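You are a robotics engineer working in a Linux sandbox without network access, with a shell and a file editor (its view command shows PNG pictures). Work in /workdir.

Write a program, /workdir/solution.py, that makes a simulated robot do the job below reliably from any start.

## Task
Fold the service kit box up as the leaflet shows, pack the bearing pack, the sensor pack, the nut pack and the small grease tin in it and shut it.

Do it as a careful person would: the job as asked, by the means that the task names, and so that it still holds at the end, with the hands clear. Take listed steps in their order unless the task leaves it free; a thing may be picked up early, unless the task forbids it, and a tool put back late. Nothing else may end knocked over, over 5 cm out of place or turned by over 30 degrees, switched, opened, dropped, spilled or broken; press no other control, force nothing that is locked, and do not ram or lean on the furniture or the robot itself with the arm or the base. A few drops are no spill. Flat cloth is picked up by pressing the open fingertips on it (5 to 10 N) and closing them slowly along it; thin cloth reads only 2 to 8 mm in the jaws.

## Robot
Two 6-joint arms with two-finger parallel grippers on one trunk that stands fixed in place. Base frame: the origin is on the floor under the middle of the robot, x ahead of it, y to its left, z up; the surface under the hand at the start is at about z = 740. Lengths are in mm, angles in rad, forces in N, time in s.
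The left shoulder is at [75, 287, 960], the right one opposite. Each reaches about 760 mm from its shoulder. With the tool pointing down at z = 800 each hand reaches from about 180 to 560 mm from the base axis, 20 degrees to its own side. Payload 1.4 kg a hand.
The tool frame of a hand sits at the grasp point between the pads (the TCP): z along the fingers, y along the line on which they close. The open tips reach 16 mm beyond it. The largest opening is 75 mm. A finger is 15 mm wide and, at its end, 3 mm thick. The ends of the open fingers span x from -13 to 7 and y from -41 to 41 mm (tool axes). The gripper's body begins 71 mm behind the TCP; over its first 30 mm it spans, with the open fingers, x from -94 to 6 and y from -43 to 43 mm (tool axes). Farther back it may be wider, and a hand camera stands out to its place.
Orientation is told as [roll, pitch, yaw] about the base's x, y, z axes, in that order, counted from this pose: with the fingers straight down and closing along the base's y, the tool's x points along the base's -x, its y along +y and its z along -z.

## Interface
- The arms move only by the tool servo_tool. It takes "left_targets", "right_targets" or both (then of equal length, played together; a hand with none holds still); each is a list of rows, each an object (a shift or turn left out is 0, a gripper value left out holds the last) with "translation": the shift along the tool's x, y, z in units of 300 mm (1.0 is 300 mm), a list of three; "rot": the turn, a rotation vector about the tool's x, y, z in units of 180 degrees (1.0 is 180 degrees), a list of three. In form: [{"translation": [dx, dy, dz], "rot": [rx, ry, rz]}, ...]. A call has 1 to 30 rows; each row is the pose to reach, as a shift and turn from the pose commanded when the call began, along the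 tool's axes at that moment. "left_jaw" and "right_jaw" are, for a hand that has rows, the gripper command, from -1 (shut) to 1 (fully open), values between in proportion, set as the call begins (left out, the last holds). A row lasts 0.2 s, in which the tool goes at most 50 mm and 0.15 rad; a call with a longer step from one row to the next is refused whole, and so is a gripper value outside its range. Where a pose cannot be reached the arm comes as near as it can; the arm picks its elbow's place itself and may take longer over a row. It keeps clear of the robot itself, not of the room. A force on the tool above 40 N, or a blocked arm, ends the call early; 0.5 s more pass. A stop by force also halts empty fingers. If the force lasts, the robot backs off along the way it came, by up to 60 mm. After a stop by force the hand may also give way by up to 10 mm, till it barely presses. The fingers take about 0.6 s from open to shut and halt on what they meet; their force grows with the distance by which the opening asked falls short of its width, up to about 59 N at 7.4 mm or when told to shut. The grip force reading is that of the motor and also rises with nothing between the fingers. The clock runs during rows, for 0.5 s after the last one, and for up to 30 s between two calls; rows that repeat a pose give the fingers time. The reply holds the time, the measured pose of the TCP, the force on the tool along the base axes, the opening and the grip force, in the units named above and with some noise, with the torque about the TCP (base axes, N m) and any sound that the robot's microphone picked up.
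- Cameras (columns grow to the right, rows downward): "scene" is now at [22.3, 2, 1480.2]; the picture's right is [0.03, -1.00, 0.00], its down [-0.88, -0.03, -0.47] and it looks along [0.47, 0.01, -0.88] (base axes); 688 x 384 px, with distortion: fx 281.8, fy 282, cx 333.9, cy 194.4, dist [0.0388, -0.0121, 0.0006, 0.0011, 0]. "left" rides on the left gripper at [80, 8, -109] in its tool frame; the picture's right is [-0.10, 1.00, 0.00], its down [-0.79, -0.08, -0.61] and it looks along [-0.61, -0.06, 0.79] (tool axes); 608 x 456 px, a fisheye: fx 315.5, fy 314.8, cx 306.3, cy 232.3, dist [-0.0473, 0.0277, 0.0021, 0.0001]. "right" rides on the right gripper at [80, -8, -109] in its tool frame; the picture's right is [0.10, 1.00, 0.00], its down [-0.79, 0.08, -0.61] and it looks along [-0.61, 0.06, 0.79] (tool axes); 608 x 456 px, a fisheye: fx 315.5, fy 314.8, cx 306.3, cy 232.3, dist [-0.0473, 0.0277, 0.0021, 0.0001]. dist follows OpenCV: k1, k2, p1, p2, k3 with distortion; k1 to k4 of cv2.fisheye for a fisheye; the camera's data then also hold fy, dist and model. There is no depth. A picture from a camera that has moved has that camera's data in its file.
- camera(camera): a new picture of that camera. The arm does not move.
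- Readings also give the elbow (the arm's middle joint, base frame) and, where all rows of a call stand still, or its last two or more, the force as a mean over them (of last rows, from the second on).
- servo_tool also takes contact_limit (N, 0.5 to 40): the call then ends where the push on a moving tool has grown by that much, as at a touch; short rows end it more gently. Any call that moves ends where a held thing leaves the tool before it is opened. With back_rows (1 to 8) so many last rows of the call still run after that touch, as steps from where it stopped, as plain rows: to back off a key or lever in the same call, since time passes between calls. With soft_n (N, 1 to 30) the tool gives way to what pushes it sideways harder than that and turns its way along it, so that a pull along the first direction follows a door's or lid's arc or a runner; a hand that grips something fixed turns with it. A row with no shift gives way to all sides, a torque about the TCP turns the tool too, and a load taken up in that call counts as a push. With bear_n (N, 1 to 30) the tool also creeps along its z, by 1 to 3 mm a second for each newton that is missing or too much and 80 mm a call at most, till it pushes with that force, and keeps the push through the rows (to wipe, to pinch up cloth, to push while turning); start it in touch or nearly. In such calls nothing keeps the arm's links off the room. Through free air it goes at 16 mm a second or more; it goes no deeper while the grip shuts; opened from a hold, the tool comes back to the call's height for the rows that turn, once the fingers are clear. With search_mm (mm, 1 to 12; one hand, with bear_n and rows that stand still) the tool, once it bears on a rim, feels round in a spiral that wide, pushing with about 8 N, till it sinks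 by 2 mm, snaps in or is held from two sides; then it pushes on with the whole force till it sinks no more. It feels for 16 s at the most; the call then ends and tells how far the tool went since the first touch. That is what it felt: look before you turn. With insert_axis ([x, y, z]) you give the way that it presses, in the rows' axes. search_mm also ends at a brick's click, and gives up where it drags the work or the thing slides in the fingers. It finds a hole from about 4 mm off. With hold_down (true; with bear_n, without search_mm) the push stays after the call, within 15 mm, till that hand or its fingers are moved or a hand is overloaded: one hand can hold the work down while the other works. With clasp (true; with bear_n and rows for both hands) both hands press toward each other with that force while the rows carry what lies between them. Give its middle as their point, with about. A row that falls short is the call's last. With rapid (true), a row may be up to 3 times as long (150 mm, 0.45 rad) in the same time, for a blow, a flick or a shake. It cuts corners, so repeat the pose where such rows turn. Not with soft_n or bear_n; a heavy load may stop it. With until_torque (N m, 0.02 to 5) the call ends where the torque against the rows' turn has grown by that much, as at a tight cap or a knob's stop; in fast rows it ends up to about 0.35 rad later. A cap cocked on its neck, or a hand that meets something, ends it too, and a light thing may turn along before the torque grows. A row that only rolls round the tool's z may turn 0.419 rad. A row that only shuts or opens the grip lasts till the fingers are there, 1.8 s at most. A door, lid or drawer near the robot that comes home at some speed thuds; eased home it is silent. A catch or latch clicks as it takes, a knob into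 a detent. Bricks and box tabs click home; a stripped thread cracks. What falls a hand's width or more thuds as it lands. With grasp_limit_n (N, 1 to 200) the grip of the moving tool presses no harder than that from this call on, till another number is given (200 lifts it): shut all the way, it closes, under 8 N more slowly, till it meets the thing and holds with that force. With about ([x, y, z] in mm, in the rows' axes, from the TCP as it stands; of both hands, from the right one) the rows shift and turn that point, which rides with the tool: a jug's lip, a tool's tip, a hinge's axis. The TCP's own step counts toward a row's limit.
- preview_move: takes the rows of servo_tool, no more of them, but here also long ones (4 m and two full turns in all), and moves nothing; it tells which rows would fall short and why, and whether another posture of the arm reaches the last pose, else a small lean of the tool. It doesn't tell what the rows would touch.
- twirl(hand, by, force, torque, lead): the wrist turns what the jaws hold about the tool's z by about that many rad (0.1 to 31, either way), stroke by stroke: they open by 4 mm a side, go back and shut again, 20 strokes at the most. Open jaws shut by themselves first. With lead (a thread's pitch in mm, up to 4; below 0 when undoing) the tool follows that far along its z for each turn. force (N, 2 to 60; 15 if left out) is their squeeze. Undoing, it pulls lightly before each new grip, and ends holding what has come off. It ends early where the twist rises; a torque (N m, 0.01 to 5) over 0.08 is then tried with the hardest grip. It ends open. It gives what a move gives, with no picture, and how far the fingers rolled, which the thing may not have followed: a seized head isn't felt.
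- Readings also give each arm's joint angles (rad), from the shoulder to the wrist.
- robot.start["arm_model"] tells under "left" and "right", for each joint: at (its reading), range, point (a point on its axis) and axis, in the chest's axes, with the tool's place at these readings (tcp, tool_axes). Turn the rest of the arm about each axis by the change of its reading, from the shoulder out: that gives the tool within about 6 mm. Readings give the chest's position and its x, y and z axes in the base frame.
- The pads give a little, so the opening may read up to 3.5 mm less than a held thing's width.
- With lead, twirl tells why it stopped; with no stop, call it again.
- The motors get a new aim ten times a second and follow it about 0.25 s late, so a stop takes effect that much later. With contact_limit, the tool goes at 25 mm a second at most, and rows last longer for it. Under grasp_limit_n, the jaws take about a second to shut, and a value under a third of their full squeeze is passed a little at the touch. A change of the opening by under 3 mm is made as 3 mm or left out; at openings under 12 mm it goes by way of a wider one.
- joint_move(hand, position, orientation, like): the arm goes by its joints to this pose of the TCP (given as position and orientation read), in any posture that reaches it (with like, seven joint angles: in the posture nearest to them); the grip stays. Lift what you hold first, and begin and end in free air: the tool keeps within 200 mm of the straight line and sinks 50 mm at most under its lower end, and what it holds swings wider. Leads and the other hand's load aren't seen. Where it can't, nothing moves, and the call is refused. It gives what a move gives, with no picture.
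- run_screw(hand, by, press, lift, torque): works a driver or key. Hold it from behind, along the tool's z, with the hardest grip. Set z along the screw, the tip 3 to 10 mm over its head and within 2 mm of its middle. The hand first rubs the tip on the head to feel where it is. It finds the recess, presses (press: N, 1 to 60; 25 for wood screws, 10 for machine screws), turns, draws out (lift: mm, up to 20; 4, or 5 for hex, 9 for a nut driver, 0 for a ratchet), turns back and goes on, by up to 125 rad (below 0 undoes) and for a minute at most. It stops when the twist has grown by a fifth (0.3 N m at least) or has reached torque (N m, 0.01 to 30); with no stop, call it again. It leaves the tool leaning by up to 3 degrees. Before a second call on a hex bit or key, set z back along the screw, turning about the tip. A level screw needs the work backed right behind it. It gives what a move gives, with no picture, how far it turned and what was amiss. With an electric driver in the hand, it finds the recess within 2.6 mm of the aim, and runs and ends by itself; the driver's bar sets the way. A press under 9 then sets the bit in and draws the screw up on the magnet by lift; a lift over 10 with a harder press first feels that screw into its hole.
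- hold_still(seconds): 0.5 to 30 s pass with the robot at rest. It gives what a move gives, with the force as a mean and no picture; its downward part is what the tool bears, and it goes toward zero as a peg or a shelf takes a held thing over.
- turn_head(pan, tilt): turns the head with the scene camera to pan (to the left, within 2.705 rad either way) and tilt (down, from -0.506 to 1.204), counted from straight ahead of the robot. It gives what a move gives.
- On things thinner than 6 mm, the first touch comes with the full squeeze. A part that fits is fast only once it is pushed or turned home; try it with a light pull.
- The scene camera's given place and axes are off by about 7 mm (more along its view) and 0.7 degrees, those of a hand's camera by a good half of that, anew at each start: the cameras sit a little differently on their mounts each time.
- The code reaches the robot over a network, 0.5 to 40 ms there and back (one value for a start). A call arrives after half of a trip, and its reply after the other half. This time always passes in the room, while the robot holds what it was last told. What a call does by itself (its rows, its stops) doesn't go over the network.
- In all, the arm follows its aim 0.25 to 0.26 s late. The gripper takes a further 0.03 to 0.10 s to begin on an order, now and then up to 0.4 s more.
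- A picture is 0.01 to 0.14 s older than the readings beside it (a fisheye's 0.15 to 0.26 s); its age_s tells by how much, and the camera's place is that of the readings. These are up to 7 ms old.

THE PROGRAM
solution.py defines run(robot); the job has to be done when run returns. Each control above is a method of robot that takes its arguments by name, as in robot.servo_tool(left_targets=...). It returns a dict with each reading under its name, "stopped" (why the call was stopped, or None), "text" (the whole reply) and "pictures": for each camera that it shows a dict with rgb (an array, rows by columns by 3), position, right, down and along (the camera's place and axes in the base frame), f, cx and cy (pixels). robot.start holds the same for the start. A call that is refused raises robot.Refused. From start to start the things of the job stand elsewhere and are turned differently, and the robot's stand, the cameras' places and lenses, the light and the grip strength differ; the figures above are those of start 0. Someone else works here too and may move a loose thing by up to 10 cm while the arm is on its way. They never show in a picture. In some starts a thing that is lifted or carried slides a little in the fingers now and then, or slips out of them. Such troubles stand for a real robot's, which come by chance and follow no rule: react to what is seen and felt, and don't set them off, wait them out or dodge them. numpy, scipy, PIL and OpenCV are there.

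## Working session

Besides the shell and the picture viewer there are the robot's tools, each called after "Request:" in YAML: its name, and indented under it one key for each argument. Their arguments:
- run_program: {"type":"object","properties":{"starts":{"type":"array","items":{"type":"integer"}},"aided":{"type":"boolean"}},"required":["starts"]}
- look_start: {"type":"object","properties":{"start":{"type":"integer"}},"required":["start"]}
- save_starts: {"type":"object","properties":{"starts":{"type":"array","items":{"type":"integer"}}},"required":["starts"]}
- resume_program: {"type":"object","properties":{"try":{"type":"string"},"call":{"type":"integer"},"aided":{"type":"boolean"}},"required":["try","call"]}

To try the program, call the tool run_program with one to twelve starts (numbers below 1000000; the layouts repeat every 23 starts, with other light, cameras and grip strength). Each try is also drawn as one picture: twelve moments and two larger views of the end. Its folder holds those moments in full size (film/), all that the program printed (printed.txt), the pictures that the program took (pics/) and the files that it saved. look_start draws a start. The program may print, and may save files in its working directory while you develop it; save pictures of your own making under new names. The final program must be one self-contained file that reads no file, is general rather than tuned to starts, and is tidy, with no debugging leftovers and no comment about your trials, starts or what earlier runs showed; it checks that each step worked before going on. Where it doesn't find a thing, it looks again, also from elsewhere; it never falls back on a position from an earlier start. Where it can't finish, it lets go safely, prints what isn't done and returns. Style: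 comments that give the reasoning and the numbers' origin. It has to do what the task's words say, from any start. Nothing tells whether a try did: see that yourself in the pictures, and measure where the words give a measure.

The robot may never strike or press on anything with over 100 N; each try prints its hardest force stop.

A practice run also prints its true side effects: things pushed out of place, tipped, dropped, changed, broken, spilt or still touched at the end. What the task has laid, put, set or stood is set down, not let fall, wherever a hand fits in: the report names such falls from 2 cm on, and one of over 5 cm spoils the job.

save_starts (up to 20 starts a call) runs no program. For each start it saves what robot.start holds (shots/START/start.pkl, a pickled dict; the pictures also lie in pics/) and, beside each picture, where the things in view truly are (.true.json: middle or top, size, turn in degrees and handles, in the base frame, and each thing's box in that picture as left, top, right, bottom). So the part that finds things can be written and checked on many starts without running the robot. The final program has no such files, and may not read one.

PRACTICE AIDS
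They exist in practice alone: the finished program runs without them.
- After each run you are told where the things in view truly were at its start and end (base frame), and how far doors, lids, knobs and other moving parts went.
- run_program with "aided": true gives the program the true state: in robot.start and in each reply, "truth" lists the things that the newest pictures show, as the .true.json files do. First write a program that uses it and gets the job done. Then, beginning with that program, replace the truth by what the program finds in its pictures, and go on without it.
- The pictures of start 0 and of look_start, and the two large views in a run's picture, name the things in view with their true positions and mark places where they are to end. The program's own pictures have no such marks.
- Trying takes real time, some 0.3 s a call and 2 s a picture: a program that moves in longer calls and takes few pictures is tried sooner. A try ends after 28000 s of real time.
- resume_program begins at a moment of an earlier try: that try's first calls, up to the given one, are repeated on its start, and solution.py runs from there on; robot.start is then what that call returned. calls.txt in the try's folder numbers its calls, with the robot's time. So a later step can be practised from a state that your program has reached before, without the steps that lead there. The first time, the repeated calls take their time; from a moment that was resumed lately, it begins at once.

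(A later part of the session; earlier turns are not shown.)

Request:
run_program:
  starts: [46,47,48,49,51,52,53,54,55,56,57,59]
  aided: true

```text
start 46: the program ran to its end; ended at 1637 s after 869 calls; force stops 0; side effects: none; picture: runs/100_start46/film.png
truly, at the start (base frame, mm): service kit box middle [415.0, 151.0, 741.0], turned 14.0 degrees; bearing pack middle [307.0, -151.0, 749.0], turned -67.0 degrees; service kit box inside top [415.0, 153.0, 743.0], turned 14.0 degrees; sensor pack middle [399.0, -339.0, 749.0], turned 152.0 degrees; nut pack middle [581.0, -71.0, 749.0], turned 156.0 degrees; small grease tin middle [476.0, -195.0, 749.0], turned 170.0 degrees; service kit box left side middle [302.0, 122.0, 741.0], turned to 0.0 degrees (shut 90.0, open 0.0); service kit box left front ear middle [328.0, 22.0, 741.0], turned to -0.0 degrees (shut 90.0, open 0.0); service kit box left back ear middle [277.0, 220.0, 741.0], turned to 0.0 degrees (shut 90.0, open 0.0); service kit box front wall middle [441.0, 52.0, 741.0], turned to -0.0 degrees (shut 90.0, open 0.0); service kit box wall top middle [448.0, 24.0, 741.0], turned to -0.0 degrees (shut 90.0, open 0.0); service kit box back wall middle [390.0, 250.0, 741.0], turned to -0.0 degrees (shut 90.0, open 0.0); service kit box inner wall middle [455.0, -4.0, 741.0], turned to -0.0 degrees (shut 90.0, open 0.0); service kit box left lid wing middle [262.0, 320.0, 741.0], turned to 0.0 degrees (shut 90.0, open 0.0); service kit box right side middle [529.0, 180.0, 741.0], turned to 0.0 degrees (shut 90.0, open 0.0); service kit box right front ear middle [554.0, 81.0, 741.0], turned to -0.0 degrees (shut 90.0, open 0.0)
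truly, at the end (base frame, mm): service kit box middle [358.0, -38.0, 741.0], turned -10.0 degrees; service kit box inside top [358.0, -36.0, 743.0], turned -10.0 degrees; service kit box wall top middle [345.0, -111.0, 793.0], turned to 78.2 degrees (shut 90.0, open 0.0); service kit box front wall middle [345.0, -114.0, 767.0], turned to 89.6 degrees (shut 90.0, open 0.0); service kit box inner wall middle [346.0, -107.0, 769.0], turned to 100.8 degrees (shut 90.0, open 0.0); service kit box lid flap middle [347.0, -102.0, 770.0], turned to 86.9 degrees (shut 90.0, open 0.0); service kit box left front ear middle [284.0, -100.0, 767.0], turned to 89.6 degrees (shut 90.0, open 0.0)
truly, parts that move: service kit box left side turns from 90 (shut) to 0 (open) degrees: 0 at the start, 0 to 142.6 on the way, 89.5 at the end; service kit box left front ear turns from 90 (shut) to 0 (open) degrees: -0 at the start, -13.5 to 149.1 on the way, 89.6 at the end; service kit box left back ear turns from 90 (shut) to 0 (open) degrees: 0 at the start, -13.7 to 149.8 on the way, 89.4 at the end; service kit box front wall turns from 90 (shut) to 0 (open) degrees: -0 at the start, -0.4 to 91.3 on the way, 89.6 at the end; service kit box wall top turns from 90 (shut) to 0 (open) degrees: -0 at the start, -0.2 to 79.9 on the way, 78.2 at the end; service kit box back wall turns from 90 (shut) to 0 (open) degrees: -0 at the start, -2 to 90.5 on the way, 87.5 at the end; service kit box inner wall turns from 90 (shut) to 0 (open) degrees: -0 at the start, -0 to 121.2 on the way, 100.8 at the end; service kit box left lid wing turns from 90 (shut) to 0 (open) degrees: 0 at the start, 0 to 155.3 on the way, 92.2 at the end
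DONE
end call 869 1637s real 1788s cpu 124s

start 47: the program ran to its end; ended at 1347 s after 667 calls; force stops 0; side effects: none; picture: runs/100_start47/film.png
truly, at the start (base frame, mm): service kit box middle [389.0, 69.0, 741.0], turned -3.0 degrees; bearing pack middle [422.0, -259.0, 749.0], turned 171.0 degrees; service kit box inside top [389.0, 71.0, 743.0], turned -3.0 degrees; sensor pack middle [522.0, -142.0, 749.0], turned 13.0 degrees; nut pack middle [259.0, -225.0, 749.0], turned 166.0 degrees; small grease tin middle [281.0, -153.0, 749.0], turned -7.0 degrees; service kit box inner wall middle [382.0, -90.0, 741.0], turned to -0.0 degrees (shut 90.0, open 0.0); service kit box wall top middle [383.0, -62.0, 741.0], turned to -0.0 degrees (shut 90.0, open 0.0); service kit box left side middle [272.0, 75.0, 741.0], turned to 0.0 degrees (shut 90.0, open 0.0); service kit box front wall middle [384.0, -33.0, 741.0], turned to -0.0 degrees (shut 90.0, open 0.0); service kit box left back ear middle [277.0, 176.0, 741.0], turned to 0.0 degrees (shut 90.0, open 0.0); service kit box left front ear middle [267.0, -28.0, 741.0], turned to -0.0 degrees (shut 90.0, open 0.0); service kit box right front ear middle [501.0, -39.0, 741.0], turned to -0.0 degrees (shut 90.0, open 0.0); service kit box back wall middle [394.0, 171.0, 741.0], turned to -0.0 degrees (shut 90.0, open 0.0); service kit box left lid wing middle [292.0, 276.0, 741.0], turned to 0.0 degrees (shut 90.0, open 0.0); service kit box lid middle [399.0, 268.0, 741.0], turned to 0.0 degrees (shut 90.0, open 0.0)
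truly, at the end (base frame, mm): service kit box middle [407.0, 26.0, 741.0], turned 10.0 degrees; bearing pack middle [422.0, -259.0, 749.0], turned 171.0 degrees; service kit box inside top [406.0, 28.0, 743.0], turned 10.0 degrees; sensor pack middle [514.0, -198.0, 749.0], turned 91.0 degrees; nut pack middle [259.0, -225.0, 749.0], turned 166.0 degrees; small grease tin middle [281.0, -153.0, 749.0], turned -7.0 degrees; service kit box lid flap middle [362.0, 282.0, 828.0], turned to 67.1 degrees (shut 90.0, open 0.0); service kit box left side middle [316.0, 10.0, 767.0], turned to 89.9 degrees (shut 90.0, open 0.0); service kit box left back ear middle [332.0, 88.0, 767.0], turned to 88.3 degrees (shut 90.0, open 0.0); service kit box left front ear middle [358.0, -57.0, 767.0], turned to 89.6 degrees (shut 90.0, open 0.0); service kit box wall top middle [419.0, -47.0, 793.0], turned to 80.0 degrees (shut 90.0, open 0.0); service kit box left lid wing middle [289.0, 197.0, 803.0], turned to 90.5 degrees (shut 90.0, open 0.0); service kit box lid middle [374.0, 215.0, 783.0], turned to -0.9 degrees (shut 90.0, open 0.0); service kit box inner wall middle [418.0, -43.0, 769.0], turned to 99.0 degrees (shut 90.0, open 0.0); service kit box front wall middle [420.0, -50.0, 767.0], turned to 89.5 degrees (shut 90.0, open 0.0); service kit box back wall middle [389.0, 125.0, 750.0], turned to 20.5 degrees (shut 90.0, open 0.0)
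truly, parts that move: service kit box inner wall turns from 90 (shut) to 0 (open) degrees: -0 at the start, -0 to 122.5 on the way, 99 at the end; service kit box wall top turns from 90 (shut) to 0 (open) degrees: -0 at the start, -0.1 to 81.4 on the way, 80 at the end; service kit box left side turns from 90 (shut) to 0 (open) degrees: 0 at the start, 0 to 134.8 on the way, 89.9 at the end; service kit box front wall turns from 90 (shut) to 0 (open) degrees: -0 at the start, -0.2 to 92.5 on the way, 89.5 at the end; service kit box left back ear turns from 90 (shut) to 0 (open) degrees: 0 at the start, -0.7 to 149.9 on the way, 88.3 at the end; service kit box left front ear turns from 90 (shut) to 0 (open) degrees: -0 at the start, -0.7 to 149.9 on the way, 89.6 at the end; service kit box right front ear turns from 90 (shut) to 0 (open) degrees: -0 at the start, -9 to 141.8 on the way, 89.6 at the end; service kit box back wall turns from 90 (shut) to 0 (open) degrees: -0 at the start, -1.2 to 68.7 on the way, 20.5 at the end
FAILED Defeat('the nut pack is out of reach') 
end call 667 1346s real 1560s cpu 172s

start 48: the program ran to its end; ended at 1787 s after 1023 calls; force stops 0; side effects: none; picture: runs/100_start48/film.png
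truly, at the start (base frame, mm): service kit box middle [472.0, 182.0, 741.0], turned -32.0 degrees; bearing pack middle [637.0, -164.0, 749.0], turned -4.0 degrees; service kit box inside top [473.0, 183.0, 743.0], turned -32.0 degrees; sensor pack middle [464.0, -260.0, 749.0], turned 78.0 degrees; nut pack middle [406.0, -94.0, 749.0], turned 171.0 degrees; small grease tin middle [497.0, -92.0, 749.0], turned 0.0 degrees; service kit box left front ear middle [318.0, 156.0, 741.0], turned to -0.0 degrees (shut 90.0, open 0.0); service kit box inner wall middle [388.0, 46.0, 741.0], turned to -0.0 degrees (shut 90.0, open 0.0); service kit box wall top middle [403.0, 70.0, 741.0], turned to -0.0 degrees (shut 90.0, open 0.0); service kit box front wall middle [418.0, 94.0, 741.0], turned to -0.0 degrees (shut 90.0, open 0.0); service kit box left side middle [372.0, 243.0, 741.0], turned to 0.0 degrees (shut 90.0, open 0.0); service kit box right front ear middle [518.0, 33.0, 741.0], turned to -0.0 degrees (shut 90.0, open 0.0); service kit box right side middle [572.0, 120.0, 741.0], turned to 0.0 degrees (shut 90.0, open 0.0); service kit box left back ear middle [425.0, 330.0, 741.0], turned to 0.0 degrees (shut 90.0, open 0.0); service kit box back wall middle [525.0, 269.0, 741.0], turned to -0.0 degrees (shut 90.0, open 0.0); service kit box right back ear middle [625.0, 207.0, 741.0], turned to 0.0 degrees (shut 90.0, open 0.0)
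truly, at the end (base frame, mm): service kit box middle [404.0, 22.0, 741.0], turned 9.0 degrees; bearing pack middle [365.0, -7.0, 752.0], turned -81.0 degrees; service kit box inside top [403.0, 24.0, 743.0], turned 9.0 degrees; sensor pack middle [430.0, 60.0, 752.0], turned 100.0 degrees; nut pack middle [358.0, 49.0, 752.0], turned 99.0 degrees; small grease tin middle [446.0, 4.0, 752.0], turned 152.0 degrees; service kit box lid flap middle [361.0, 289.0, 802.0], turned to 69.3 degrees (shut 90.0, open 0.0); service kit box wall top middle [415.0, -51.0, 793.0], turned to 78.1 degrees (shut 90.0, open 0.0); service kit box front wall middle [416.0, -54.0, 767.0], turned to 89.6 degrees (shut 90.0, open 0.0); service kit box inner wall middle [415.0, -47.0, 769.0], turned to 100.9 degrees (shut 90.0, open 0.0); service kit box right front ear middle [477.0, -41.0, 768.0], turned to 89.6 degrees (shut 90.0, open 0.0); service kit box left front ear middle [353.0, -60.0, 768.0], turned to 89.6 degrees (shut 90.0, open 0.0); service kit box lid middle [373.0, 216.0, 767.0], turned to -1.4 degrees (shut 90.0, open 0.0); service kit box right lid wing middle [458.0, 229.0, 787.0], turned to 91.3 degrees (shut 90.0, open 0.0); service kit box left lid wing middle [287.0, 202.0, 787.0], turned to 91.6 degrees (shut 90.0, open 0.0); service kit box right side middle [495.0, 37.0, 767.0], turned to 88.8 degrees (shut 90.0, open 0.0)
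truly, parts that move: service kit box left front ear turns from 90 (shut) to 0 (open) degrees: -0 at the start, -27.8 to 149.8 on the way, 89.6 at the end; service kit box inner wall turns from 90 (shut) to 0 (open) degrees: -0 at the start, -0 to 124.6 on the way, 100.9 at the end; service kit box wall top turns from 90 (shut) to 0 (open) degrees: -0 at the start, -0.3 to 80.4 on the way, 78.1 at the end; service kit box front wall turns from 90 (shut) to 0 (open) degrees: -0 at the start, -0.1 to 90.5 on the way, 89.6 at the end; service kit box left side turns from 90 (shut) to 0 (open) degrees: 0 at the start, 0 to 148.3 on the way, 88.8 at the end; service kit box right front ear turns from 90 (shut) to 0 (open) degrees: -0 at the start, -8.9 to 149.7 on the way, 89.6 at the end; service kit box right side turns from 90 (shut) to 0 (open) degrees: 0 at the start, 0 to 138.9 on the way, 88.8 at the end; service kit box left back ear turns from 90 (shut) to 0 (open) degrees: 0 at the start, -28.3 to 150.3 on the way, 84.3 at the end
FAILED Defeat('the shut of the lid has not worked') 
end call 1023 1787s real 1915s cpu 118s

start 49: the program ran to its end; ended at 1673 s after 862 calls; force stops 0; side effects: none; picture: runs/100_start49/film.png
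truly, at the start (base frame, mm): service kit box middle [486.0, 263.0, 741.0], turned -24.0 degrees; bearing pack middle [651.0, -109.0, 749.0], turned 101.0 degrees; service kit box inside top [486.0, 265.0, 743.0], turned -24.0 degrees; sensor pack middle [559.0, -204.0, 749.0], turned 7.0 degrees; nut pack middle [579.0, -4.0, 749.0], turned 26.0 degrees; small grease tin middle [674.0, 45.0, 749.0], turned 93.0 degrees; service kit box left front ear middle [337.0, 218.0, 741.0], turned to -0.0 degrees (shut 90.0, open 0.0); service kit box left side middle [379.0, 311.0, 741.0], turned to 0.0 degrees (shut 90.0, open 0.0); service kit box front wall middle [444.0, 170.0, 741.0], turned to -0.0 degrees (shut 90.0, open 0.0); service kit box wall top middle [432.0, 144.0, 741.0], turned to -0.0 degrees (shut 90.0, open 0.0); service kit box inner wall middle [420.0, 118.0, 741.0], turned to -0.0 degrees (shut 90.0, open 0.0); service kit box left back ear middle [421.0, 404.0, 741.0], turned to 0.0 degrees (shut 90.0, open 0.0); service kit box back wall middle [527.0, 357.0, 741.0], turned to -0.0 degrees (shut 90.0, open 0.0); service kit box right front ear middle [550.0, 122.0, 741.0], turned to -0.0 degrees (shut 90.0, open 0.0); service kit box right side middle [593.0, 215.0, 741.0], turned to 0.0 degrees (shut 90.0, open 0.0); service kit box left lid wing middle [471.0, 492.0, 741.0], turned to 0.0 degrees (shut 90.0, open 0.0)
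truly, at the end (base frame, mm): service kit box middle [443.0, 79.0, 741.0], turned 10.0 degrees; service kit box inside top [443.0, 81.0, 743.0], turned 10.0 degrees; service kit box back wall middle [430.0, 155.0, 767.0], turned to 89.9 degrees (shut 90.0, open 0.0)
truly, parts that move: service kit box left front ear turns from 90 (shut) to 0 (open) degrees: -0 at the start, -25.9 to 149.6 on the way, 89.6 at the end; service kit box left side turns from 90 (shut) to 0 (open) degrees: 0 at the start, 0 to 147.2 on the way, 89.5 at the end; service kit box front wall turns from 90 (shut) to 0 (open) degrees: -0 at the start, -0.1 to 90.6 on the way, 89.6 at the end; service kit box wall top turns from 90 (shut) to 0 (open) degrees: -0 at the start, -0.1 to 80 on the way, 78.4 at the end; service kit box inner wall turns from 90 (shut) to 0 (open) degrees: -0 at the start, -0 to 121.6 on the way, 100.7 at the end; service kit box left back ear turns from 90 (shut) to 0 (open) degrees: 0 at the start, -26.3 to 149.4 on the way, 89.6 at the end; service kit box back wall turns from 90 (shut) to 0 (open) degrees: -0 at the start, -1.7 to 90.5 on the way, 89.9 at the end; service kit box right front ear turns from 90 (shut) to 0 (open) degrees: -0 at the start, -3.7 to 149.4 on the way, 89.6 at the end
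DONE
end call 862 1673s real 1940s cpu 192s

start 51: the program ran to its end; ended at 1840 s after 1031 calls; force stops 0; side effects: none; picture: runs/100_start51/film.png
truly, at the start (base frame, mm): service kit box middle [427.0, 171.0, 741.0], turned -10.0 degrees; bearing pack middle [500.0, -257.0, 749.0], turned 83.0 degrees; service kit box inside top [428.0, 173.0, 743.0], turned -10.0 degrees; sensor pack middle [410.0, -100.0, 749.0], turned 93.0 degrees; nut pack middle [575.0, -89.0, 749.0], turned -108.0 degrees; small grease tin middle [340.0, -281.0, 749.0], turned 38.0 degrees; service kit box left front ear middle [294.0, 91.0, 741.0], turned to -0.0 degrees (shut 90.0, open 0.0); service kit box front wall middle [409.0, 71.0, 741.0], turned to -0.0 degrees (shut 90.0, open 0.0); service kit box wall top middle [404.0, 42.0, 741.0], turned to -0.0 degrees (shut 90.0, open 0.0); service kit box inner wall middle [399.0, 14.0, 741.0], turned to -0.0 degrees (shut 90.0, open 0.0); service kit box left side middle [312.0, 192.0, 741.0], turned to 0.0 degrees (shut 90.0, open 0.0); service kit box right front ear middle [524.0, 50.0, 741.0], turned to -0.0 degrees (shut 90.0, open 0.0); service kit box left back ear middle [330.0, 292.0, 741.0], turned to 0.0 degrees (shut 90.0, open 0.0); service kit box back wall middle [445.0, 272.0, 741.0], turned to -0.0 degrees (shut 90.0, open 0.0); service kit box right side middle [543.0, 151.0, 741.0], turned to 0.0 degrees (shut 90.0, open 0.0); service kit box right back ear middle [560.0, 251.0, 741.0], turned to 0.0 degrees (shut 90.0, open 0.0)
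truly, at the end (base frame, mm): service kit box middle [405.0, 21.0, 741.0], turned 18.0 degrees; bearing pack middle [357.0, 41.0, 752.0], turned 108.0 degrees; service kit box inside top [405.0, 23.0, 743.0], turned 18.0 degrees; sensor pack middle [373.0, -12.0, 752.0], turned 108.0 degrees; nut pack middle [427.0, 62.0, 752.0], turned -72.0 degrees; small grease tin middle [445.0, 12.0, 752.0], turned 121.0 degrees; service kit box lid flap middle [324.0, 278.0, 801.0], turned to 71.8 degrees (shut 90.0, open 0.0); service kit box wall top middle [427.0, -49.0, 793.0], turned to 80.0 degrees (shut 90.0, open 0.0); service kit box front wall middle [428.0, -52.0, 767.0], turned to 89.5 degrees (shut 90.0, open 0.0); service kit box inner wall middle [426.0, -45.0, 769.0], turned to 99.0 degrees (shut 90.0, open 0.0); service kit box left front ear middle [368.0, -68.0, 768.0], turned to 89.6 degrees (shut 90.0, open 0.0); service kit box right front ear middle [487.0, -30.0, 768.0], turned to 89.6 degrees (shut 90.0, open 0.0); service kit box lid middle [346.0, 209.0, 766.0], turned to -1.3 degrees (shut 90.0, open 0.0); service kit box right lid wing middle [429.0, 234.0, 786.0], turned to 90.7 degrees (shut 90.0, open 0.0); service kit box left lid wing middle [265.0, 182.0, 786.0], turned to 95.1 degrees (shut 90.0, open 0.0); service kit box left side middle [317.0, -7.0, 767.0], turned to 89.0 degrees (shut 90.0, open 0.0)
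truly, parts that move: service kit box left front ear turns from 90 (shut) to 0 (open) degrees: -0 at the start, -25.5 to 149.2 on the way, 89.6 at the end; service kit box front wall turns from 90 (shut) to 0 (open) degrees: -0 at the start, -0.1 to 90.5 on the way, 89.5 at the end; service kit box wall top turns from 90 (shut) to 0 (open) degrees: -0 at the start, -0.2 to 82 on the way, 80 at the end; service kit box inner wall turns from 90 (shut) to 0 (open) degrees: -0 at the start, -0 to 124 on the way, 99 at the end; service kit box left side turns from 90 (shut) to 0 (open) degrees: 0 at the start, 0 to 145.4 on the way, 89 at the end; service kit box right front ear turns from 90 (shut) to 0 (open) degrees: -0 at the start, -6.5 to 141 on the way, 89.6 at the end; service kit box left back ear turns from 90 (shut) to 0 (open) degrees: 0 at the start, -25.5 to 149.7 on the way, 86.5 at the end; service kit box back wall turns from 90 (shut) to 0 (open) degrees: -0 at the start, -2.3 to 70.9 on the way, 12.4 at the end
FAILED Defeat('the shut of the lid has not worked') 
end call 1031 1840s real 1989s cpu 135s

start 52: the program ran to its end; ended at 1547 s after 822 calls; force stops 1, the hardest at 40 N; side effects: none; picture: runs/100_start52/film.png
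truly, at the start (base frame, mm): service kit box middle [352.0, 119.0, 741.0], turned -23.0 degrees; bearing pack middle [320.0, -295.0, 749.0], turned -26.0 degrees; service kit box inside top [353.0, 120.0, 743.0], turned -23.0 degrees; sensor pack middle [506.0, -277.0, 749.0], turned -168.0 degrees; nut pack middle [530.0, -92.0, 749.0], turned 151.0 degrees; small grease tin middle [407.0, -209.0, 749.0], turned -59.0 degrees; service kit box front wall middle [312.0, 24.0, 741.0], turned to -0.0 degrees (shut 90.0, open 0.0); service kit box wall top middle [301.0, -2.0, 741.0], turned to -0.0 degrees (shut 90.0, open 0.0); service kit box inner wall middle [289.0, -28.0, 741.0], turned to -0.0 degrees (shut 90.0, open 0.0); service kit box left front ear middle [204.0, 70.0, 741.0], turned to -0.0 degrees (shut 90.0, open 0.0); service kit box left side middle [244.0, 165.0, 741.0], turned to 0.0 degrees (shut 90.0, open 0.0); service kit box right front ear middle [419.0, -22.0, 741.0], turned to -0.0 degrees (shut 90.0, open 0.0); service kit box right side middle [460.0, 73.0, 741.0], turned to 0.0 degrees (shut 90.0, open 0.0); service kit box back wall middle [392.0, 213.0, 741.0], turned to -0.0 degrees (shut 90.0, open 0.0); service kit box left back ear middle [284.0, 258.0, 741.0], turned to 0.0 degrees (shut 90.0, open 0.0); service kit box right back ear middle [500.0, 166.0, 741.0], turned to 0.0 degrees (shut 90.0, open 0.0)
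truly, at the end (base frame, mm): service kit box middle [407.0, 30.0, 741.0], turned 10.0 degrees; service kit box inside top [406.0, 32.0, 743.0], turned 10.0 degrees; service kit box back wall middle [393.0, 107.0, 767.0], turned to 87.6 degrees (shut 90.0, open 0.0); service kit box left back ear middle [332.0, 92.0, 767.0], turned to 89.4 degrees (shut 90.0, open 0.0)
truly, parts that move: service kit box front wall turns from 90 (shut) to 0 (open) degrees: -0 at the start, -0.2 to 92.1 on the way, 89.6 at the end; service kit box wall top turns from 90 (shut) to 0 (open) degrees: -0 at the start, -0.3 to 80.3 on the way, 78.6 at the end; service kit box inner wall turns from 90 (shut) to 0 (open) degrees: -0 at the start, -0 to 122.7 on the way, 100.4 at the end; service kit box left front ear turns from 90 (shut) to 0 (open) degrees: -0 at the start, -8.2 to 149.3 on the way, 89.6 at the end; service kit box left side turns from 90 (shut) to 0 (open) degrees: 0 at the start, 0 to 140.1 on the way, 89.6 at the end; service kit box right front ear turns from 90 (shut) to 0 (open) degrees: -0 at the start, -10.6 to 141.7 on the way, 89.6 at the end; service kit box right side turns from 90 (shut) to 0 (open) degrees: 0 at the start, 0 to 139.7 on the way, 89.7 at the end; service kit box back wall turns from 90 (shut) to 0 (open) degrees: -0 at the start, -1.1 to 90.5 on the way, 87.6 at the end
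DONE
end call 822 1547s real 1657s cpu 116s

start 53: the program ran to its end; ended at 1587 s after 774 calls; force stops 0; side effects: none; picture: runs/100_start53/film.png
truly, at the start (base frame, mm): service kit box middle [470.0, 299.0, 741.0], turned 151.0 degrees; bearing pack middle [414.0, -43.0, 749.0], turned 100.0 degrees; service kit box inside top [470.0, 298.0, 743.0], turned 151.0 degrees; sensor pack middle [543.0, -199.0, 749.0], turned 92.0 degrees; nut pack middle [719.0, -43.0, 749.0], turned -148.0 degrees; small grease tin middle [559.0, -50.0, 749.0], turned 99.0 degrees; service kit box right lid wing middle [278.0, 175.0, 741.0], turned to 0.0 degrees (shut 90.0, open 0.0); service kit box lid middle [373.0, 126.0, 741.0], turned to -0.0 degrees (shut 90.0, open 0.0); service kit box lid flap middle [327.0, 45.0, 741.0], turned to 0.0 degrees (shut 90.0, open 0.0); service kit box back wall middle [420.0, 210.0, 741.0], turned to -0.0 degrees (shut 90.0, open 0.0); service kit box right back ear middle [319.0, 268.0, 741.0], turned to 0.0 degrees (shut 90.0, open 0.0); service kit box left lid wing middle [464.0, 71.0, 741.0], turned to 0.0 degrees (shut 90.0, open 0.0); service kit box left back ear middle [522.0, 153.0, 741.0], turned to 0.0 degrees (shut 90.0, open 0.0); service kit box right side middle [368.0, 357.0, 741.0], turned to 0.0 degrees (shut 90.0, open 0.0); service kit box left side middle [573.0, 242.0, 741.0], turned to -0.0 degrees (shut 90.0, open 0.0); service kit box front wall middle [521.0, 388.0, 741.0], turned to -0.0 degrees (shut 90.0, open 0.0)
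truly, at the end (base frame, mm): service kit box middle [399.0, -1.0, 741.0], turned -1.0 degrees; bearing pack middle [349.0, -220.0, 749.0], turned 180.0 degrees; service kit box inside top [399.0, 0.0, 743.0], turned -1.0 degrees; sensor pack middle [543.0, -199.0, 749.0], turned 92.0 degrees; nut pack middle [722.0, -116.0, 749.0], turned -148.0 degrees; small grease tin middle [433.0, -223.0, 749.0], turned 27.0 degrees; service kit box lid flap middle [404.0, 250.0, 843.0], turned to 70.3 degrees (shut 90.0, open 0.0); service kit box left lid wing middle [316.0, 183.0, 811.0], turned to 92.0 degrees (shut 90.0, open 0.0); service kit box lid middle [403.0, 187.0, 792.0], turned to -0.3 degrees (shut 90.0, open 0.0); service kit box right lid wing middle [488.0, 180.0, 811.0], turned to 95.2 degrees (shut 90.0, open 0.0)
truly, parts that move: service kit box right lid wing turns from 90 (shut) to 0 (open) degrees: 0 at the start, 0 to 159.3 on the way, 95.2 at the end; service kit box lid turns from 90 (shut) to 0 (open) degrees: -0 at the start, -8.6 to 3.2 on the way, -0.3 at the end; service kit box lid flap turns from 90 (shut) to 0 (open) degrees: 0 at the start, 0 to 120.7 on the way, 70.3 at the end; service kit box back wall turns from 90 (shut) to 0 (open) degrees: -0 at the start, -3.4 to 63.4 on the way, 24.6 at the end; service kit box right back ear turns from 90 (shut) to 0 (open) degrees: 0 at the start, -22 to 148.9 on the way, 87.4 at the end; service kit box left lid wing turns from 90 (shut) to 0 (open) degrees: 0 at the start, 0 to 155 on the way, 92 at the end; service kit box left back ear turns from 90 (shut) to 0 (open) degrees: 0 at the start, -3.1 to 141.1 on the way, 84.1 at the end; service kit box right side turns from 90 (shut) to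 0 (open) degrees: 0 at the start, 0 to 145.7 on the way, 88.8 at the end
FAILED Defeat('the fetching of the nut pack has not worked') 
end call 774 1587s real 1737s cpu 184s

start 54: the program ran to its end; ended at 1908 s after 924 calls; force stops 2, the hardest at 40 N; side effects: none; picture: runs/100_start54/film.png
truly, at the start (base frame, mm): service kit box middle [390.0, 287.0, 741.0], turned 15.0 degrees; bearing pack middle [553.0, -95.0, 749.0], turned 145.0 degrees; service kit box inside top [389.0, 289.0, 743.0], turned 15.0 degrees; sensor pack middle [418.0, 27.0, 749.0], turned 166.0 degrees; nut pack middle [289.0, -71.0, 749.0], turned -87.0 degrees; small grease tin middle [235.0, 88.0, 749.0], turned 178.0 degrees; service kit box left side middle [276.0, 258.0, 741.0], turned to 0.0 degrees (shut 90.0, open 0.0); service kit box left front ear middle [302.0, 159.0, 741.0], turned to -0.0 degrees (shut 90.0, open 0.0); service kit box left back ear middle [251.0, 356.0, 741.0], turned to 0.0 degrees (shut 90.0, open 0.0); service kit box front wall middle [416.0, 188.0, 741.0], turned to -0.0 degrees (shut 90.0, open 0.0); service kit box back wall middle [364.0, 386.0, 741.0], turned to -0.0 degrees (shut 90.0, open 0.0); service kit box wall top middle [423.0, 161.0, 741.0], turned to -0.0 degrees (shut 90.0, open 0.0); service kit box inner wall middle [430.0, 133.0, 741.0], turned to -0.0 degrees (shut 90.0, open 0.0); service kit box left lid wing middle [236.0, 457.0, 741.0], turned to 0.0 degrees (shut 90.0, open 0.0); service kit box right side middle [503.0, 317.0, 741.0], turned to 0.0 degrees (shut 90.0, open 0.0); service kit box lid middle [340.0, 480.0, 741.0], turned to 0.0 degrees (shut 90.0, open 0.0)
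truly, at the end (base frame, mm): service kit box middle [396.0, 25.0, 741.0], turned 10.0 degrees; bearing pack middle [350.0, 52.0, 752.0], turned 100.0 degrees; service kit box inside top [396.0, 27.0, 743.0], turned 10.0 degrees; sensor pack middle [426.0, 64.0, 752.0], turned 100.0 degrees; nut pack middle [354.0, -6.0, 752.0], turned -80.0 degrees; small grease tin middle [434.0, 8.0, 752.0], turned -169.0 degrees; service kit box right back ear middle [445.0, 112.0, 768.0], turned to 82.6 degrees (shut 90.0, open 0.0); service kit box right side middle [487.0, 41.0, 767.0], turned to 88.7 degrees (shut 90.0, open 0.0); service kit box wall top middle [408.0, -47.0, 793.0], turned to 81.6 degrees (shut 90.0, open 0.0); service kit box back wall middle [378.0, 125.0, 749.0], turned to 16.3 degrees (shut 90.0, open 0.0); service kit box left back ear middle [320.0, 89.0, 767.0], turned to 84.5 degrees (shut 90.0, open 0.0); service kit box inner wall middle [408.0, -44.0, 768.0], turned to 97.5 degrees (shut 90.0, open 0.0); service kit box right front ear middle [470.0, -36.0, 768.0], turned to 89.7 degrees (shut 90.0, open 0.0); service kit box front wall middle [409.0, -51.0, 767.0], turned to 89.5 degrees (shut 90.0, open 0.0); service kit box left side middle [305.0, 9.0, 767.0], turned to 89.4 degrees (shut 90.0, open 0.0); service kit box left front ear middle [347.0, -58.0, 767.0], turned to 89.6 degrees (shut 90.0, open 0.0)
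truly, parts that move: service kit box left side turns from 90 (shut) to 0 (open) degrees: 0 at the start, 0 to 144.7 on the way, 89.4 at the end; service kit box left front ear turns from 90 (shut) to 0 (open) degrees: -0 at the start, -18.8 to 149.1 on the way, 89.6 at the end; service kit box left back ear turns from 90 (shut) to 0 (open) degrees: 0 at the start, -19.1 to 150.2 on the way, 84.5 at the end; service kit box front wall turns from 90 (shut) to 0 (open) degrees: -0 at the start, -0.2 to 90.9 on the way, 89.5 at the end; service kit box back wall turns from 90 (shut) to 0 (open) degrees: -0 at the start, -1.2 to 53.1 on the way, 16.3 at the end; service kit box wall top turns from 90 (shut) to 0 (open) degrees: -0 at the start, -0.1 to 83.4 on the way, 81.6 at the end; service kit box inner wall turns from 90 (shut) to 0 (open) degrees: -0 at the start, -0 to 121 on the way, 97.5 at the end; service kit box left lid wing turns from 90 (shut) to 0 (open) degrees: 0 at the start, 0 to 150.9 on the way, 89.9 at the end
FAILED Defeat('the sensor pack is out of reach') 
end call 924 1908s real 2208s cpu 419s

start 55: the program ran to its end; ended at 1645 s after 839 calls; force stops 0; side effects: none; picture: runs/100_start55/film.png
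truly, at the start (base frame, mm): service kit box middle [445.0, 126.0, 741.0], turned 10.0 degrees; bearing pack middle [375.0, -242.0, 749.0], turned 27.0 degrees; service kit box inside top [444.0, 128.0, 743.0], turned 10.0 degrees; sensor pack middle [473.0, -209.0, 749.0], turned -4.0 degrees; nut pack middle [573.0, -173.0, 749.0], turned 33.0 degrees; small grease tin middle [635.0, -318.0, 749.0], turned -124.0 degrees; service kit box left side middle [329.0, 107.0, 741.0], turned to 0.0 degrees (shut 90.0, open 0.0); service kit box left front ear middle [346.0, 6.0, 741.0], turned to -0.0 degrees (shut 90.0, open 0.0); service kit box left back ear middle [312.0, 207.0, 741.0], turned to 0.0 degrees (shut 90.0, open 0.0); service kit box front wall middle [462.0, 26.0, 741.0], turned to -0.0 degrees (shut 90.0, open 0.0); service kit box wall top middle [466.0, -3.0, 741.0], turned to -0.0 degrees (shut 90.0, open 0.0); service kit box back wall middle [428.0, 227.0, 741.0], turned to -0.0 degrees (shut 90.0, open 0.0); service kit box inner wall middle [471.0, -31.0, 741.0], turned to -0.0 degrees (shut 90.0, open 0.0); service kit box left lid wing middle [306.0, 308.0, 741.0], turned to 0.0 degrees (shut 90.0, open 0.0); service kit box lid middle [412.0, 323.0, 741.0], turned to 0.0 degrees (shut 90.0, open 0.0); service kit box right side middle [560.0, 146.0, 741.0], turned to 0.0 degrees (shut 90.0, open 0.0)
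truly, at the end (base frame, mm): service kit box middle [390.0, 86.0, 741.0], turned -6.0 degrees; bearing pack middle [347.0, 67.0, 752.0], turned 84.0 degrees; service kit box inside top [390.0, 88.0, 743.0], turned -6.0 degrees; sensor pack middle [350.0, 125.0, 752.0], turned 84.0 degrees; nut pack middle [431.0, 114.0, 752.0], turned 84.0 degrees; small grease tin middle [420.0, 53.0, 752.0], turned -44.0 degrees; service kit box left back ear middle [335.0, 167.0, 767.0], turned to 87.8 degrees (shut 90.0, open 0.0); service kit box left side middle [299.0, 96.0, 767.0], turned to 89.9 degrees (shut 90.0, open 0.0); service kit box back wall middle [401.0, 184.0, 754.0], turned to 30.1 degrees (shut 90.0, open 0.0); service kit box wall top middle [381.0, 13.0, 793.0], turned to 78.4 degrees (shut 90.0, open 0.0); service kit box right back ear middle [461.0, 153.0, 768.0], turned to 88.1 degrees (shut 90.0, open 0.0); service kit box inner wall middle [382.0, 17.0, 769.0], turned to 100.7 degrees (shut 90.0, open 0.0); service kit box left lid wing middle [323.0, 271.0, 821.0], turned to 90.5 degrees (shut 90.0, open 0.0); service kit box front wall middle [381.0, 10.0, 767.0], turned to 89.6 degrees (shut 90.0, open 0.0); service kit box lid middle [410.0, 268.0, 802.0], turned to -0.7 degrees (shut 90.0, open 0.0); service kit box right side middle [481.0, 76.0, 767.0], turned to 88.7 degrees (shut 90.0, open 0.0)
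truly, parts that move: service kit box left side turns from 90 (shut) to 0 (open) degrees: 0 at the start, 0 to 140.2 on the way, 89.9 at the end; service kit box left front ear turns from 90 (shut) to 0 (open) degrees: -0 at the start, -8.5 to 149.3 on the way, 89.6 at the end; service kit box left back ear turns from 90 (shut) to 0 (open) degrees: 0 at the start, -8.7 to 149.5 on the way, 87.8 at the end; service kit box front wall turns from 90 (shut) to 0 (open) degrees: -0 at the start, -0.1 to 92 on the way, 89.6 at the end; service kit box wall top turns from 90 (shut) to 0 (open) degrees: -0 at the start, -0.1 to 80.1 on the way, 78.4 at the end; service kit box back wall turns from 90 (shut) to 0 (open) degrees: -0 at the start, -1 to 72.2 on the way, 30.1 at the end; service kit box inner wall turns from 90 (shut) to 0 (open) degrees: -0 at the start, -0 to 122.7 on the way, 100.7 at the end; service kit box left lid wing turns from 90 (shut) to 0 (open) degrees: 0 at the start, 0 to 151.5 on the way, 90.5 at the end
FAILED Defeat('the sensor pack is out of reach') 
end call 839 1645s real 1809s cpu 158s

start 56: the program ran to its end; ended at 1990 s after 1081 calls; force stops 0; side effects: none; picture: runs/100_start56/film.png
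truly, at the start (base frame, mm): service kit box middle [504.0, 282.0, 741.0], turned 2.0 degrees; bearing pack middle [522.0, -9.0, 749.0], turned 102.0 degrees; service kit box inside top [504.0, 284.0, 743.0], turned 2.0 degrees; sensor pack middle [513.0, -180.0, 749.0], turned 59.0 degrees; nut pack middle [393.0, -145.0, 749.0], turned -73.0 degrees; small grease tin middle [435.0, -71.0, 749.0], turned -180.0 degrees; service kit box left front ear middle [391.0, 176.0, 741.0], turned to -0.0 degrees (shut 90.0, open 0.0); service kit box left side middle [387.0, 278.0, 741.0], turned to 0.0 degrees (shut 90.0, open 0.0); service kit box front wall middle [508.0, 180.0, 741.0], turned to -0.0 degrees (shut 90.0, open 0.0); service kit box wall top middle [509.0, 151.0, 741.0], turned to -0.0 degrees (shut 90.0, open 0.0); service kit box left back ear middle [384.0, 380.0, 741.0], turned to 0.0 degrees (shut 90.0, open 0.0); service kit box inner wall middle [510.0, 123.0, 741.0], turned to -0.0 degrees (shut 90.0, open 0.0); service kit box back wall middle [501.0, 384.0, 741.0], turned to -0.0 degrees (shut 90.0, open 0.0); service kit box left lid wing middle [391.0, 481.0, 741.0], turned to 0.0 degrees (shut 90.0, open 0.0); service kit box right front ear middle [625.0, 184.0, 741.0], turned to -0.0 degrees (shut 90.0, open 0.0); service kit box right side middle [621.0, 287.0, 741.0], turned to 0.0 degrees (shut 90.0, open 0.0)
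truly, at the end (base frame, mm): service kit box middle [441.0, -38.0, 741.0], turned -10.0 degrees; service kit box inside top [441.0, -36.0, 743.0], turned -10.0 degrees; service kit box wall top middle [428.0, -111.0, 793.0], turned to 79.3 degrees (shut 90.0, open 0.0); service kit box front wall middle [428.0, -114.0, 767.0], turned to 89.5 degrees (shut 90.0, open 0.0); service kit box inner wall middle [429.0, -107.0, 769.0], turned to 99.8 degrees (shut 90.0, open 0.0); service kit box lid flap middle [430.0, -102.0, 770.0], turned to 86.9 degrees (shut 90.0, open 0.0)
truly, parts that move: service kit box left front ear turns from 90 (shut) to 0 (open) degrees: -0 at the start, -8.7 to 149.3 on the way, 89.6 at the end; service kit box left side turns from 90 (shut) to 0 (open) degrees: 0 at the start, 0 to 140.4 on the way, 89.7 at the end; service kit box front wall turns from 90 (shut) to 0 (open) degrees: -0 at the start, -0.6 to 92.1 on the way, 89.5 at the end; service kit box wall top turns from 90 (shut) to 0 (open) degrees: -0 at the start, -0.2 to 81.2 on the way, 79.3 at the end; service kit box left back ear turns from 90 (shut) to 0 (open) degrees: 0 at the start, -9 to 150 on the way, 89.4 at the end; service kit box inner wall turns from 90 (shut) to 0 (open) degrees: -0 at the start, -0 to 124.1 on the way, 99.8 at the end; service kit box back wall turns from 90 (shut) to 0 (open) degrees: -0 at the start, -1.2 to 90.6 on the way, 87.5 at the end; service kit box left lid wing turns from 90 (shut) to 0 (open) degrees: 0 at the start, 0 to 154.8 on the way, 91.9 at the end
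DONE
end call 1081 1990s real 2172s cpu 168s

start 57: the program ran to its end; ended at 1768 s after 902 calls; force stops 0; side effects: none; picture: runs/100_start57/film.png
truly, at the start (base frame, mm): service kit box middle [329.0, 133.0, 741.0], turned 5.0 degrees; bearing pack middle [429.0, -118.0, 749.0], turned -113.0 degrees; service kit box inside top [329.0, 134.0, 743.0], turned 5.0 degrees; sensor pack middle [558.0, -38.0, 749.0], turned 165.0 degrees; nut pack middle [518.0, -277.0, 749.0], turned -90.0 degrees; small grease tin middle [265.0, -197.0, 749.0], turned 132.0 degrees; service kit box left front ear middle [221.0, 20.0, 741.0], turned to -0.0 degrees (shut 90.0, open 0.0); service kit box front wall middle [338.0, 31.0, 741.0], turned to -0.0 degrees (shut 90.0, open 0.0); service kit box left side middle [212.0, 123.0, 741.0], turned to -0.0 degrees (shut 90.0, open 0.0); service kit box wall top middle [340.0, 2.0, 741.0], turned to -0.0 degrees (shut 90.0, open 0.0); service kit box inner wall middle [343.0, -26.0, 741.0], turned to -0.0 degrees (shut 90.0, open 0.0); service kit box left back ear middle [204.0, 224.0, 741.0], turned to 0.0 degrees (shut 90.0, open 0.0); service kit box back wall middle [320.0, 235.0, 741.0], turned to -0.0 degrees (shut 90.0, open 0.0); service kit box right front ear middle [454.0, 41.0, 741.0], turned to -0.0 degrees (shut 90.0, open 0.0); service kit box right side middle [446.0, 143.0, 741.0], turned to 0.0 degrees (shut 90.0, open 0.0); service kit box right back ear middle [437.0, 244.0, 741.0], turned to 0.0 degrees (shut 90.0, open 0.0)
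truly, at the end (base frame, mm): service kit box middle [405.0, 28.0, 741.0], turned 10.0 degrees; bearing pack middle [369.0, 1.0, 752.0], turned 99.0 degrees; service kit box inside top [404.0, 29.0, 743.0], turned 10.0 degrees; sensor pack middle [434.0, 67.0, 752.0], turned 100.0 degrees; nut pack middle [358.0, 54.0, 752.0], turned -80.0 degrees; small grease tin middle [445.0, 15.0, 752.0], turned -165.0 degrees; service kit box left side middle [314.0, 12.0, 767.0], turned to 88.9 degrees (shut 90.0, open 0.0); service kit box wall top middle [417.0, -45.0, 793.0], turned to 78.7 degrees (shut 90.0, open 0.0); service kit box left back ear middle [330.0, 90.0, 768.0], turned to 88.2 degrees (shut 90.0, open 0.0); service kit box left front ear middle [355.0, -55.0, 768.0], turned to 89.6 degrees (shut 90.0, open 0.0); service kit box front wall middle [418.0, -48.0, 767.0], turned to 89.6 degrees (shut 90.0, open 0.0); service kit box inner wall middle [417.0, -41.0, 769.0], turned to 100.3 degrees (shut 90.0, open 0.0); service kit box back wall middle [388.0, 128.0, 747.0], turned to 11.6 degrees (shut 90.0, open 0.0); service kit box right back ear middle [455.0, 111.0, 768.0], turned to 88.1 degrees (shut 90.0, open 0.0); service kit box right side middle [496.0, 43.0, 767.0], turned to 88.7 degrees (shut 90.0, open 0.0); service kit box left lid wing middle [286.0, 207.0, 783.0], turned to 89.6 degrees (shut 90.0, open 0.0)
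truly, parts that move: service kit box left front ear turns from 90 (shut) to 0 (open) degrees: -0 at the start, -12.3 to 149.4 on the way, 89.6 at the end; service kit box front wall turns from 90 (shut) to 0 (open) degrees: -0 at the start, -0.4 to 91.6 on the way, 89.6 at the end; service kit box left side turns from 90 (shut) to 0 (open) degrees: -0 at the start, -0 to 142.1 on the way, 88.9 at the end; service kit box wall top turns from 90 (shut) to 0 (open) degrees: -0 at the start, -1.5 to 80.6 on the way, 78.7 at the end; service kit box inner wall turns from 90 (shut) to 0 (open) degrees: -0 at the start, -0 to 121.6 on the way, 100.3 at the end; service kit box left back ear turns from 90 (shut) to 0 (open) degrees: 0 at the start, -12.6 to 149.6 on the way, 88.2 at the end; service kit box back wall turns from 90 (shut) to 0 (open) degrees: -0 at the start, -1.1 to 71.8 on the way, 11.6 at the end; service kit box right front ear turns from 90 (shut) to 0 (open) degrees: -0 at the start, -6.5 to 142.1 on the way, 89.6 at the end
FAILED Defeat('the arms have no way to do the lift of the back') 
end call 902 1768s real 1926s cpu 179s

start 59: the program ran to its end; ended at 1760 s after 926 calls; force stops 1, the hardest at 40 N; side effects: none; picture: runs/100_start59/film.png
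truly, at the start (base frame, mm): service kit box middle [494.0, 169.0, 741.0], turned 6.0 degrees; bearing pack middle [600.0, -197.0, 749.0], turned 53.0 degrees; service kit box inside top [494.0, 170.0, 743.0], turned 6.0 degrees; sensor pack middle [499.0, -220.0, 749.0], turned -80.0 degrees; nut pack middle [595.0, -112.0, 749.0], turned 157.0 degrees; small grease tin middle [395.0, -93.0, 749.0], turned 143.0 degrees; service kit box left front ear middle [388.0, 54.0, 741.0], turned to -0.0 degrees (shut 90.0, open 0.0); service kit box left side middle [377.0, 156.0, 741.0], turned to 0.0 degrees (shut 90.0, open 0.0); service kit box left back ear middle [367.0, 257.0, 741.0], turned to 0.0 degrees (shut 90.0, open 0.0); service kit box front wall middle [505.0, 67.0, 741.0], turned to -0.0 degrees (shut 90.0, open 0.0); service kit box wall top middle [508.0, 38.0, 741.0], turned to -0.0 degrees (shut 90.0, open 0.0); service kit box inner wall middle [511.0, 10.0, 741.0], turned to -0.0 degrees (shut 90.0, open 0.0); service kit box back wall middle [483.0, 270.0, 741.0], turned to -0.0 degrees (shut 90.0, open 0.0); service kit box left lid wing middle [366.0, 358.0, 741.0], turned to 0.0 degrees (shut 90.0, open 0.0); service kit box right front ear middle [621.0, 79.0, 741.0], turned to -0.0 degrees (shut 90.0, open 0.0); service kit box right side middle [610.0, 181.0, 741.0], turned to 0.0 degrees (shut 90.0, open 0.0)
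truly, at the end (base frame, mm): service kit box middle [443.0, -77.0, 741.0], turned -10.0 degrees; service kit box inside top [443.0, -75.0, 743.0], turned -10.0 degrees; service kit box wall top middle [431.0, -149.0, 793.0], turned to 78.5 degrees (shut 90.0, open 0.0); service kit box left front ear middle [369.0, -139.0, 767.0], turned to 89.6 degrees (shut 90.0, open 0.0); service kit box front wall middle [430.0, -153.0, 767.0], turned to 89.6 degrees (shut 90.0, open 0.0); service kit box inner wall middle [431.0, -146.0, 769.0], turned to 100.6 degrees (shut 90.0, open 0.0); service kit box lid flap middle [432.0, -141.0, 770.0], turned to 86.6 degrees (shut 90.0, open 0.0)
truly, parts that move: service kit box left front ear turns from 90 (shut) to 0 (open) degrees: -0 at the start, -18.1 to 148.9 on the way, 89.6 at the end; service kit box left side turns from 90 (shut) to 0 (open) degrees: 0 at the start, 0 to 144.3 on the way, 89.7 at the end; service kit box left back ear turns from 90 (shut) to 0 (open) degrees: 0 at the start, -18.3 to 150.3 on the way, 89.4 at the end; service kit box front wall turns from 90 (shut) to 0 (open) degrees: -0 at the start, -0.1 to 92.4 on the way, 89.6 at the end; service kit box wall top turns from 90 (shut) to 0 (open) degrees: -0 at the start, -1 to 80.1 on the way, 78.5 at the end; service kit box inner wall turns from 90 (shut) to 0 (open) degrees: -0 at the start, -0 to 122.6 on the way, 100.6 at the end; service kit box back wall turns from 90 (shut) to 0 (open) degrees: -0 at the start, -0.8 to 90.6 on the way, 87.6 at the end; service kit box left lid wing turns from 90 (shut) to 0 (open) degrees: 0 at the start, 0 to 152.2 on the way, 90.4 at the end
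DONE
end call 926 1760s real 1971s cpu 203s
```

```bash
cd /workdir && python3 dev/sm.py 100 | cut -c1-420
```

```text
100_start46 Ps- Ps- Ss- cbe cnu D Ps+ Ss+ Pt Tfe- Tbe+ csm D Tbe- Tfe+ Sf Riw Pfl Pw- Pw- Pw- Sw- D Pw+ Sw+ Lb D Bfl cnu D cbe csm cse SHUTl | DONE
100_start47 Sb Ps- Sb Ss- cse D Ps+ Ps+ Ss+ Tbe+ Pt Tfe- D Tbe- Tfe+ Sf Riw Pfl Pw- D Sw- D Pw+ Sw+ Lb D Bfl | FAILED Defeat('the nut pack is out of reach') 
100_start48 Ps- Ps- Ss- cnu csm D Ps+ Ss+ Pt Tfe- Tbe+ Pt D Tbe- Tfe+ Sf Riw Pfl Pw- Pw- Sw- D Pw+ Sw+ Lb Bfl cnu cbe cbe LOST csm cse D SHUTl <e left hand is held up> SHUTl <e left hand is held up> SHUTl <e left hand is held up> SHUTl <e left hand is held up> SHUTl <e left hand is held up> SHUTl <e left hand is held up> SHUTl <e left hand is held up> SHUTl <e left hand is held up> SHUTl <e left hand is held up> SHUT
100_start49 Ps- Sb Ps- Ss- cnu rsm D Ps+ Ss+ Pt Tbe- Pt Tfe- Tbe+ D Tfe+ Sf Riw Pfl D Pw+ Pw- Sw- Sw+ Lb Bfl cnu cbe rsm rsm rsm rsm csm <STOP left the tool> <it is not held> D csm cse SHUTl | DONE
100_start51 Ps- Ss- cse cnu D Ps+ Ss+ Pt Tfe- Tbe+ Pt D Tbe- Tfe+ Sf Riw Pfl Pw- Pw- Sw- D Pw+ Sw+ Lb Bfl LOST Bfl <s not folded as it was> Bfl cnu cbe csm cse cse SHUTl <e left hand is held up> SHUTl <e left hand is held up> SHUTl <e left hand is held up> SHUTl <e left hand is held up> SHUTl <e left hand is held up> SHUTl <e left hand is held up> SHUTl <e left hand is held up> SHUTl <e left hand is held up> LOST SHU
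100_start52 Ps+ Ss+ cnu D Ps- <STOP 40 N> <the hand was stopped> Ps- Ss- Pt Tfe- Tbe- Pt Tbe+ D Tfe+ Sf Riw Pfl Pw- Pw- Sw- D Pw+ Sw+ Lb D Bfl cnu cbe csm cse SHUTl | DONE
100_start53 Ps- Ps+ Ps+ Ss+ Ss- Pt Tbe+ Tfe+ Tbe- csm cbe D Tfe- Sf D Riw Pfl Pw+ Sw+ Sw+ D Pw- Sw- Sw- Lb Bfl rnu rnu rnu rnu rnu rnu rnu rnu rnu rnu rnu rnu rnu rnu | FAILED Defeat('the fetching of the nut pack has not worked')
100_start54 Ps- Ss- cnu cse csm <STOP left the tool> <it is not held> csm D Ps+ <STOP 40 N> <the hand was stopped> Ps+ <STOP 40 N> <the hand was stopped> D Ss+ Pt Tfe- Tbe+ cse cbe D Tfe+ cnu D Tbe- Sf D Riw Pfl Pw- Pw- Sw- D Sw- D Pw+ Sw+ Lb D Bfl cnu cbe cbe csm cse | FAILED Defeat('the sensor pack is out of reach') 
100_start55 Ps+ Ps+ Ss+ D Ps- Ps- Ss- <s not folded as it was> Ss- Pt Tfe- Tbe+ Pt D Tbe- Tfe+ Sf Riw Pfl Pw+ Sw+ Sw+ Sw+ Sw+ D Pw- Sw- Lb Bfl <STOP blocked> <the hand was stopped> <STOP > cnu < the right arm's reach> cnu cbe csm cse LOST | FAILED Defeat('the sensor pack is out of reach') 
100_start56 Ps- Sb Ps- Ss- Ss- cse cnu csm cbe D Ps+ Ps+ Ss+ Tbe- Pt Tfe- Tbe+ cse cnu D Tfe+ Sf Riw Pfl D Pw+ Pw- Sw- Sw+ Sw+ Sw+ Sw+ Lb Bfl cnu cbe csm D cse SHUTl | DONE
100_start57 Ps+ Ps+ Ss+ cbe cse D Ps- Ss- Pt Tfe- Pt Tbe+ D Tbe- Tfe+ Sf Riw Pfl Pw- Pw- Sw- D Pw+ Sw+ Lb Bfl LOST Bfl LOST cnu cbe LOST csm cse SHUTl <e left hand is held up> D SHUTl <e left hand is held up> SHUTl <e left hand is held up> D D D D | FAILED Defeat('the arms have no way to do the lift of the ba
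100_start59 Sb Ps- Ps- Ss- cnu csm LOST D Ps+ Ss+ Tbe- Tbe+ Pt <STOP 40 N> <the hand was stopped> Pt Tfe- cse csm <STOP left the tool> <it is not held> csm D Tfe+ Sf Riw Pfl D Pw+ Pw- Pw- Sw- Sw+ D Lb Bfl cnu cbe csm D cse SHUTl | DONE
```

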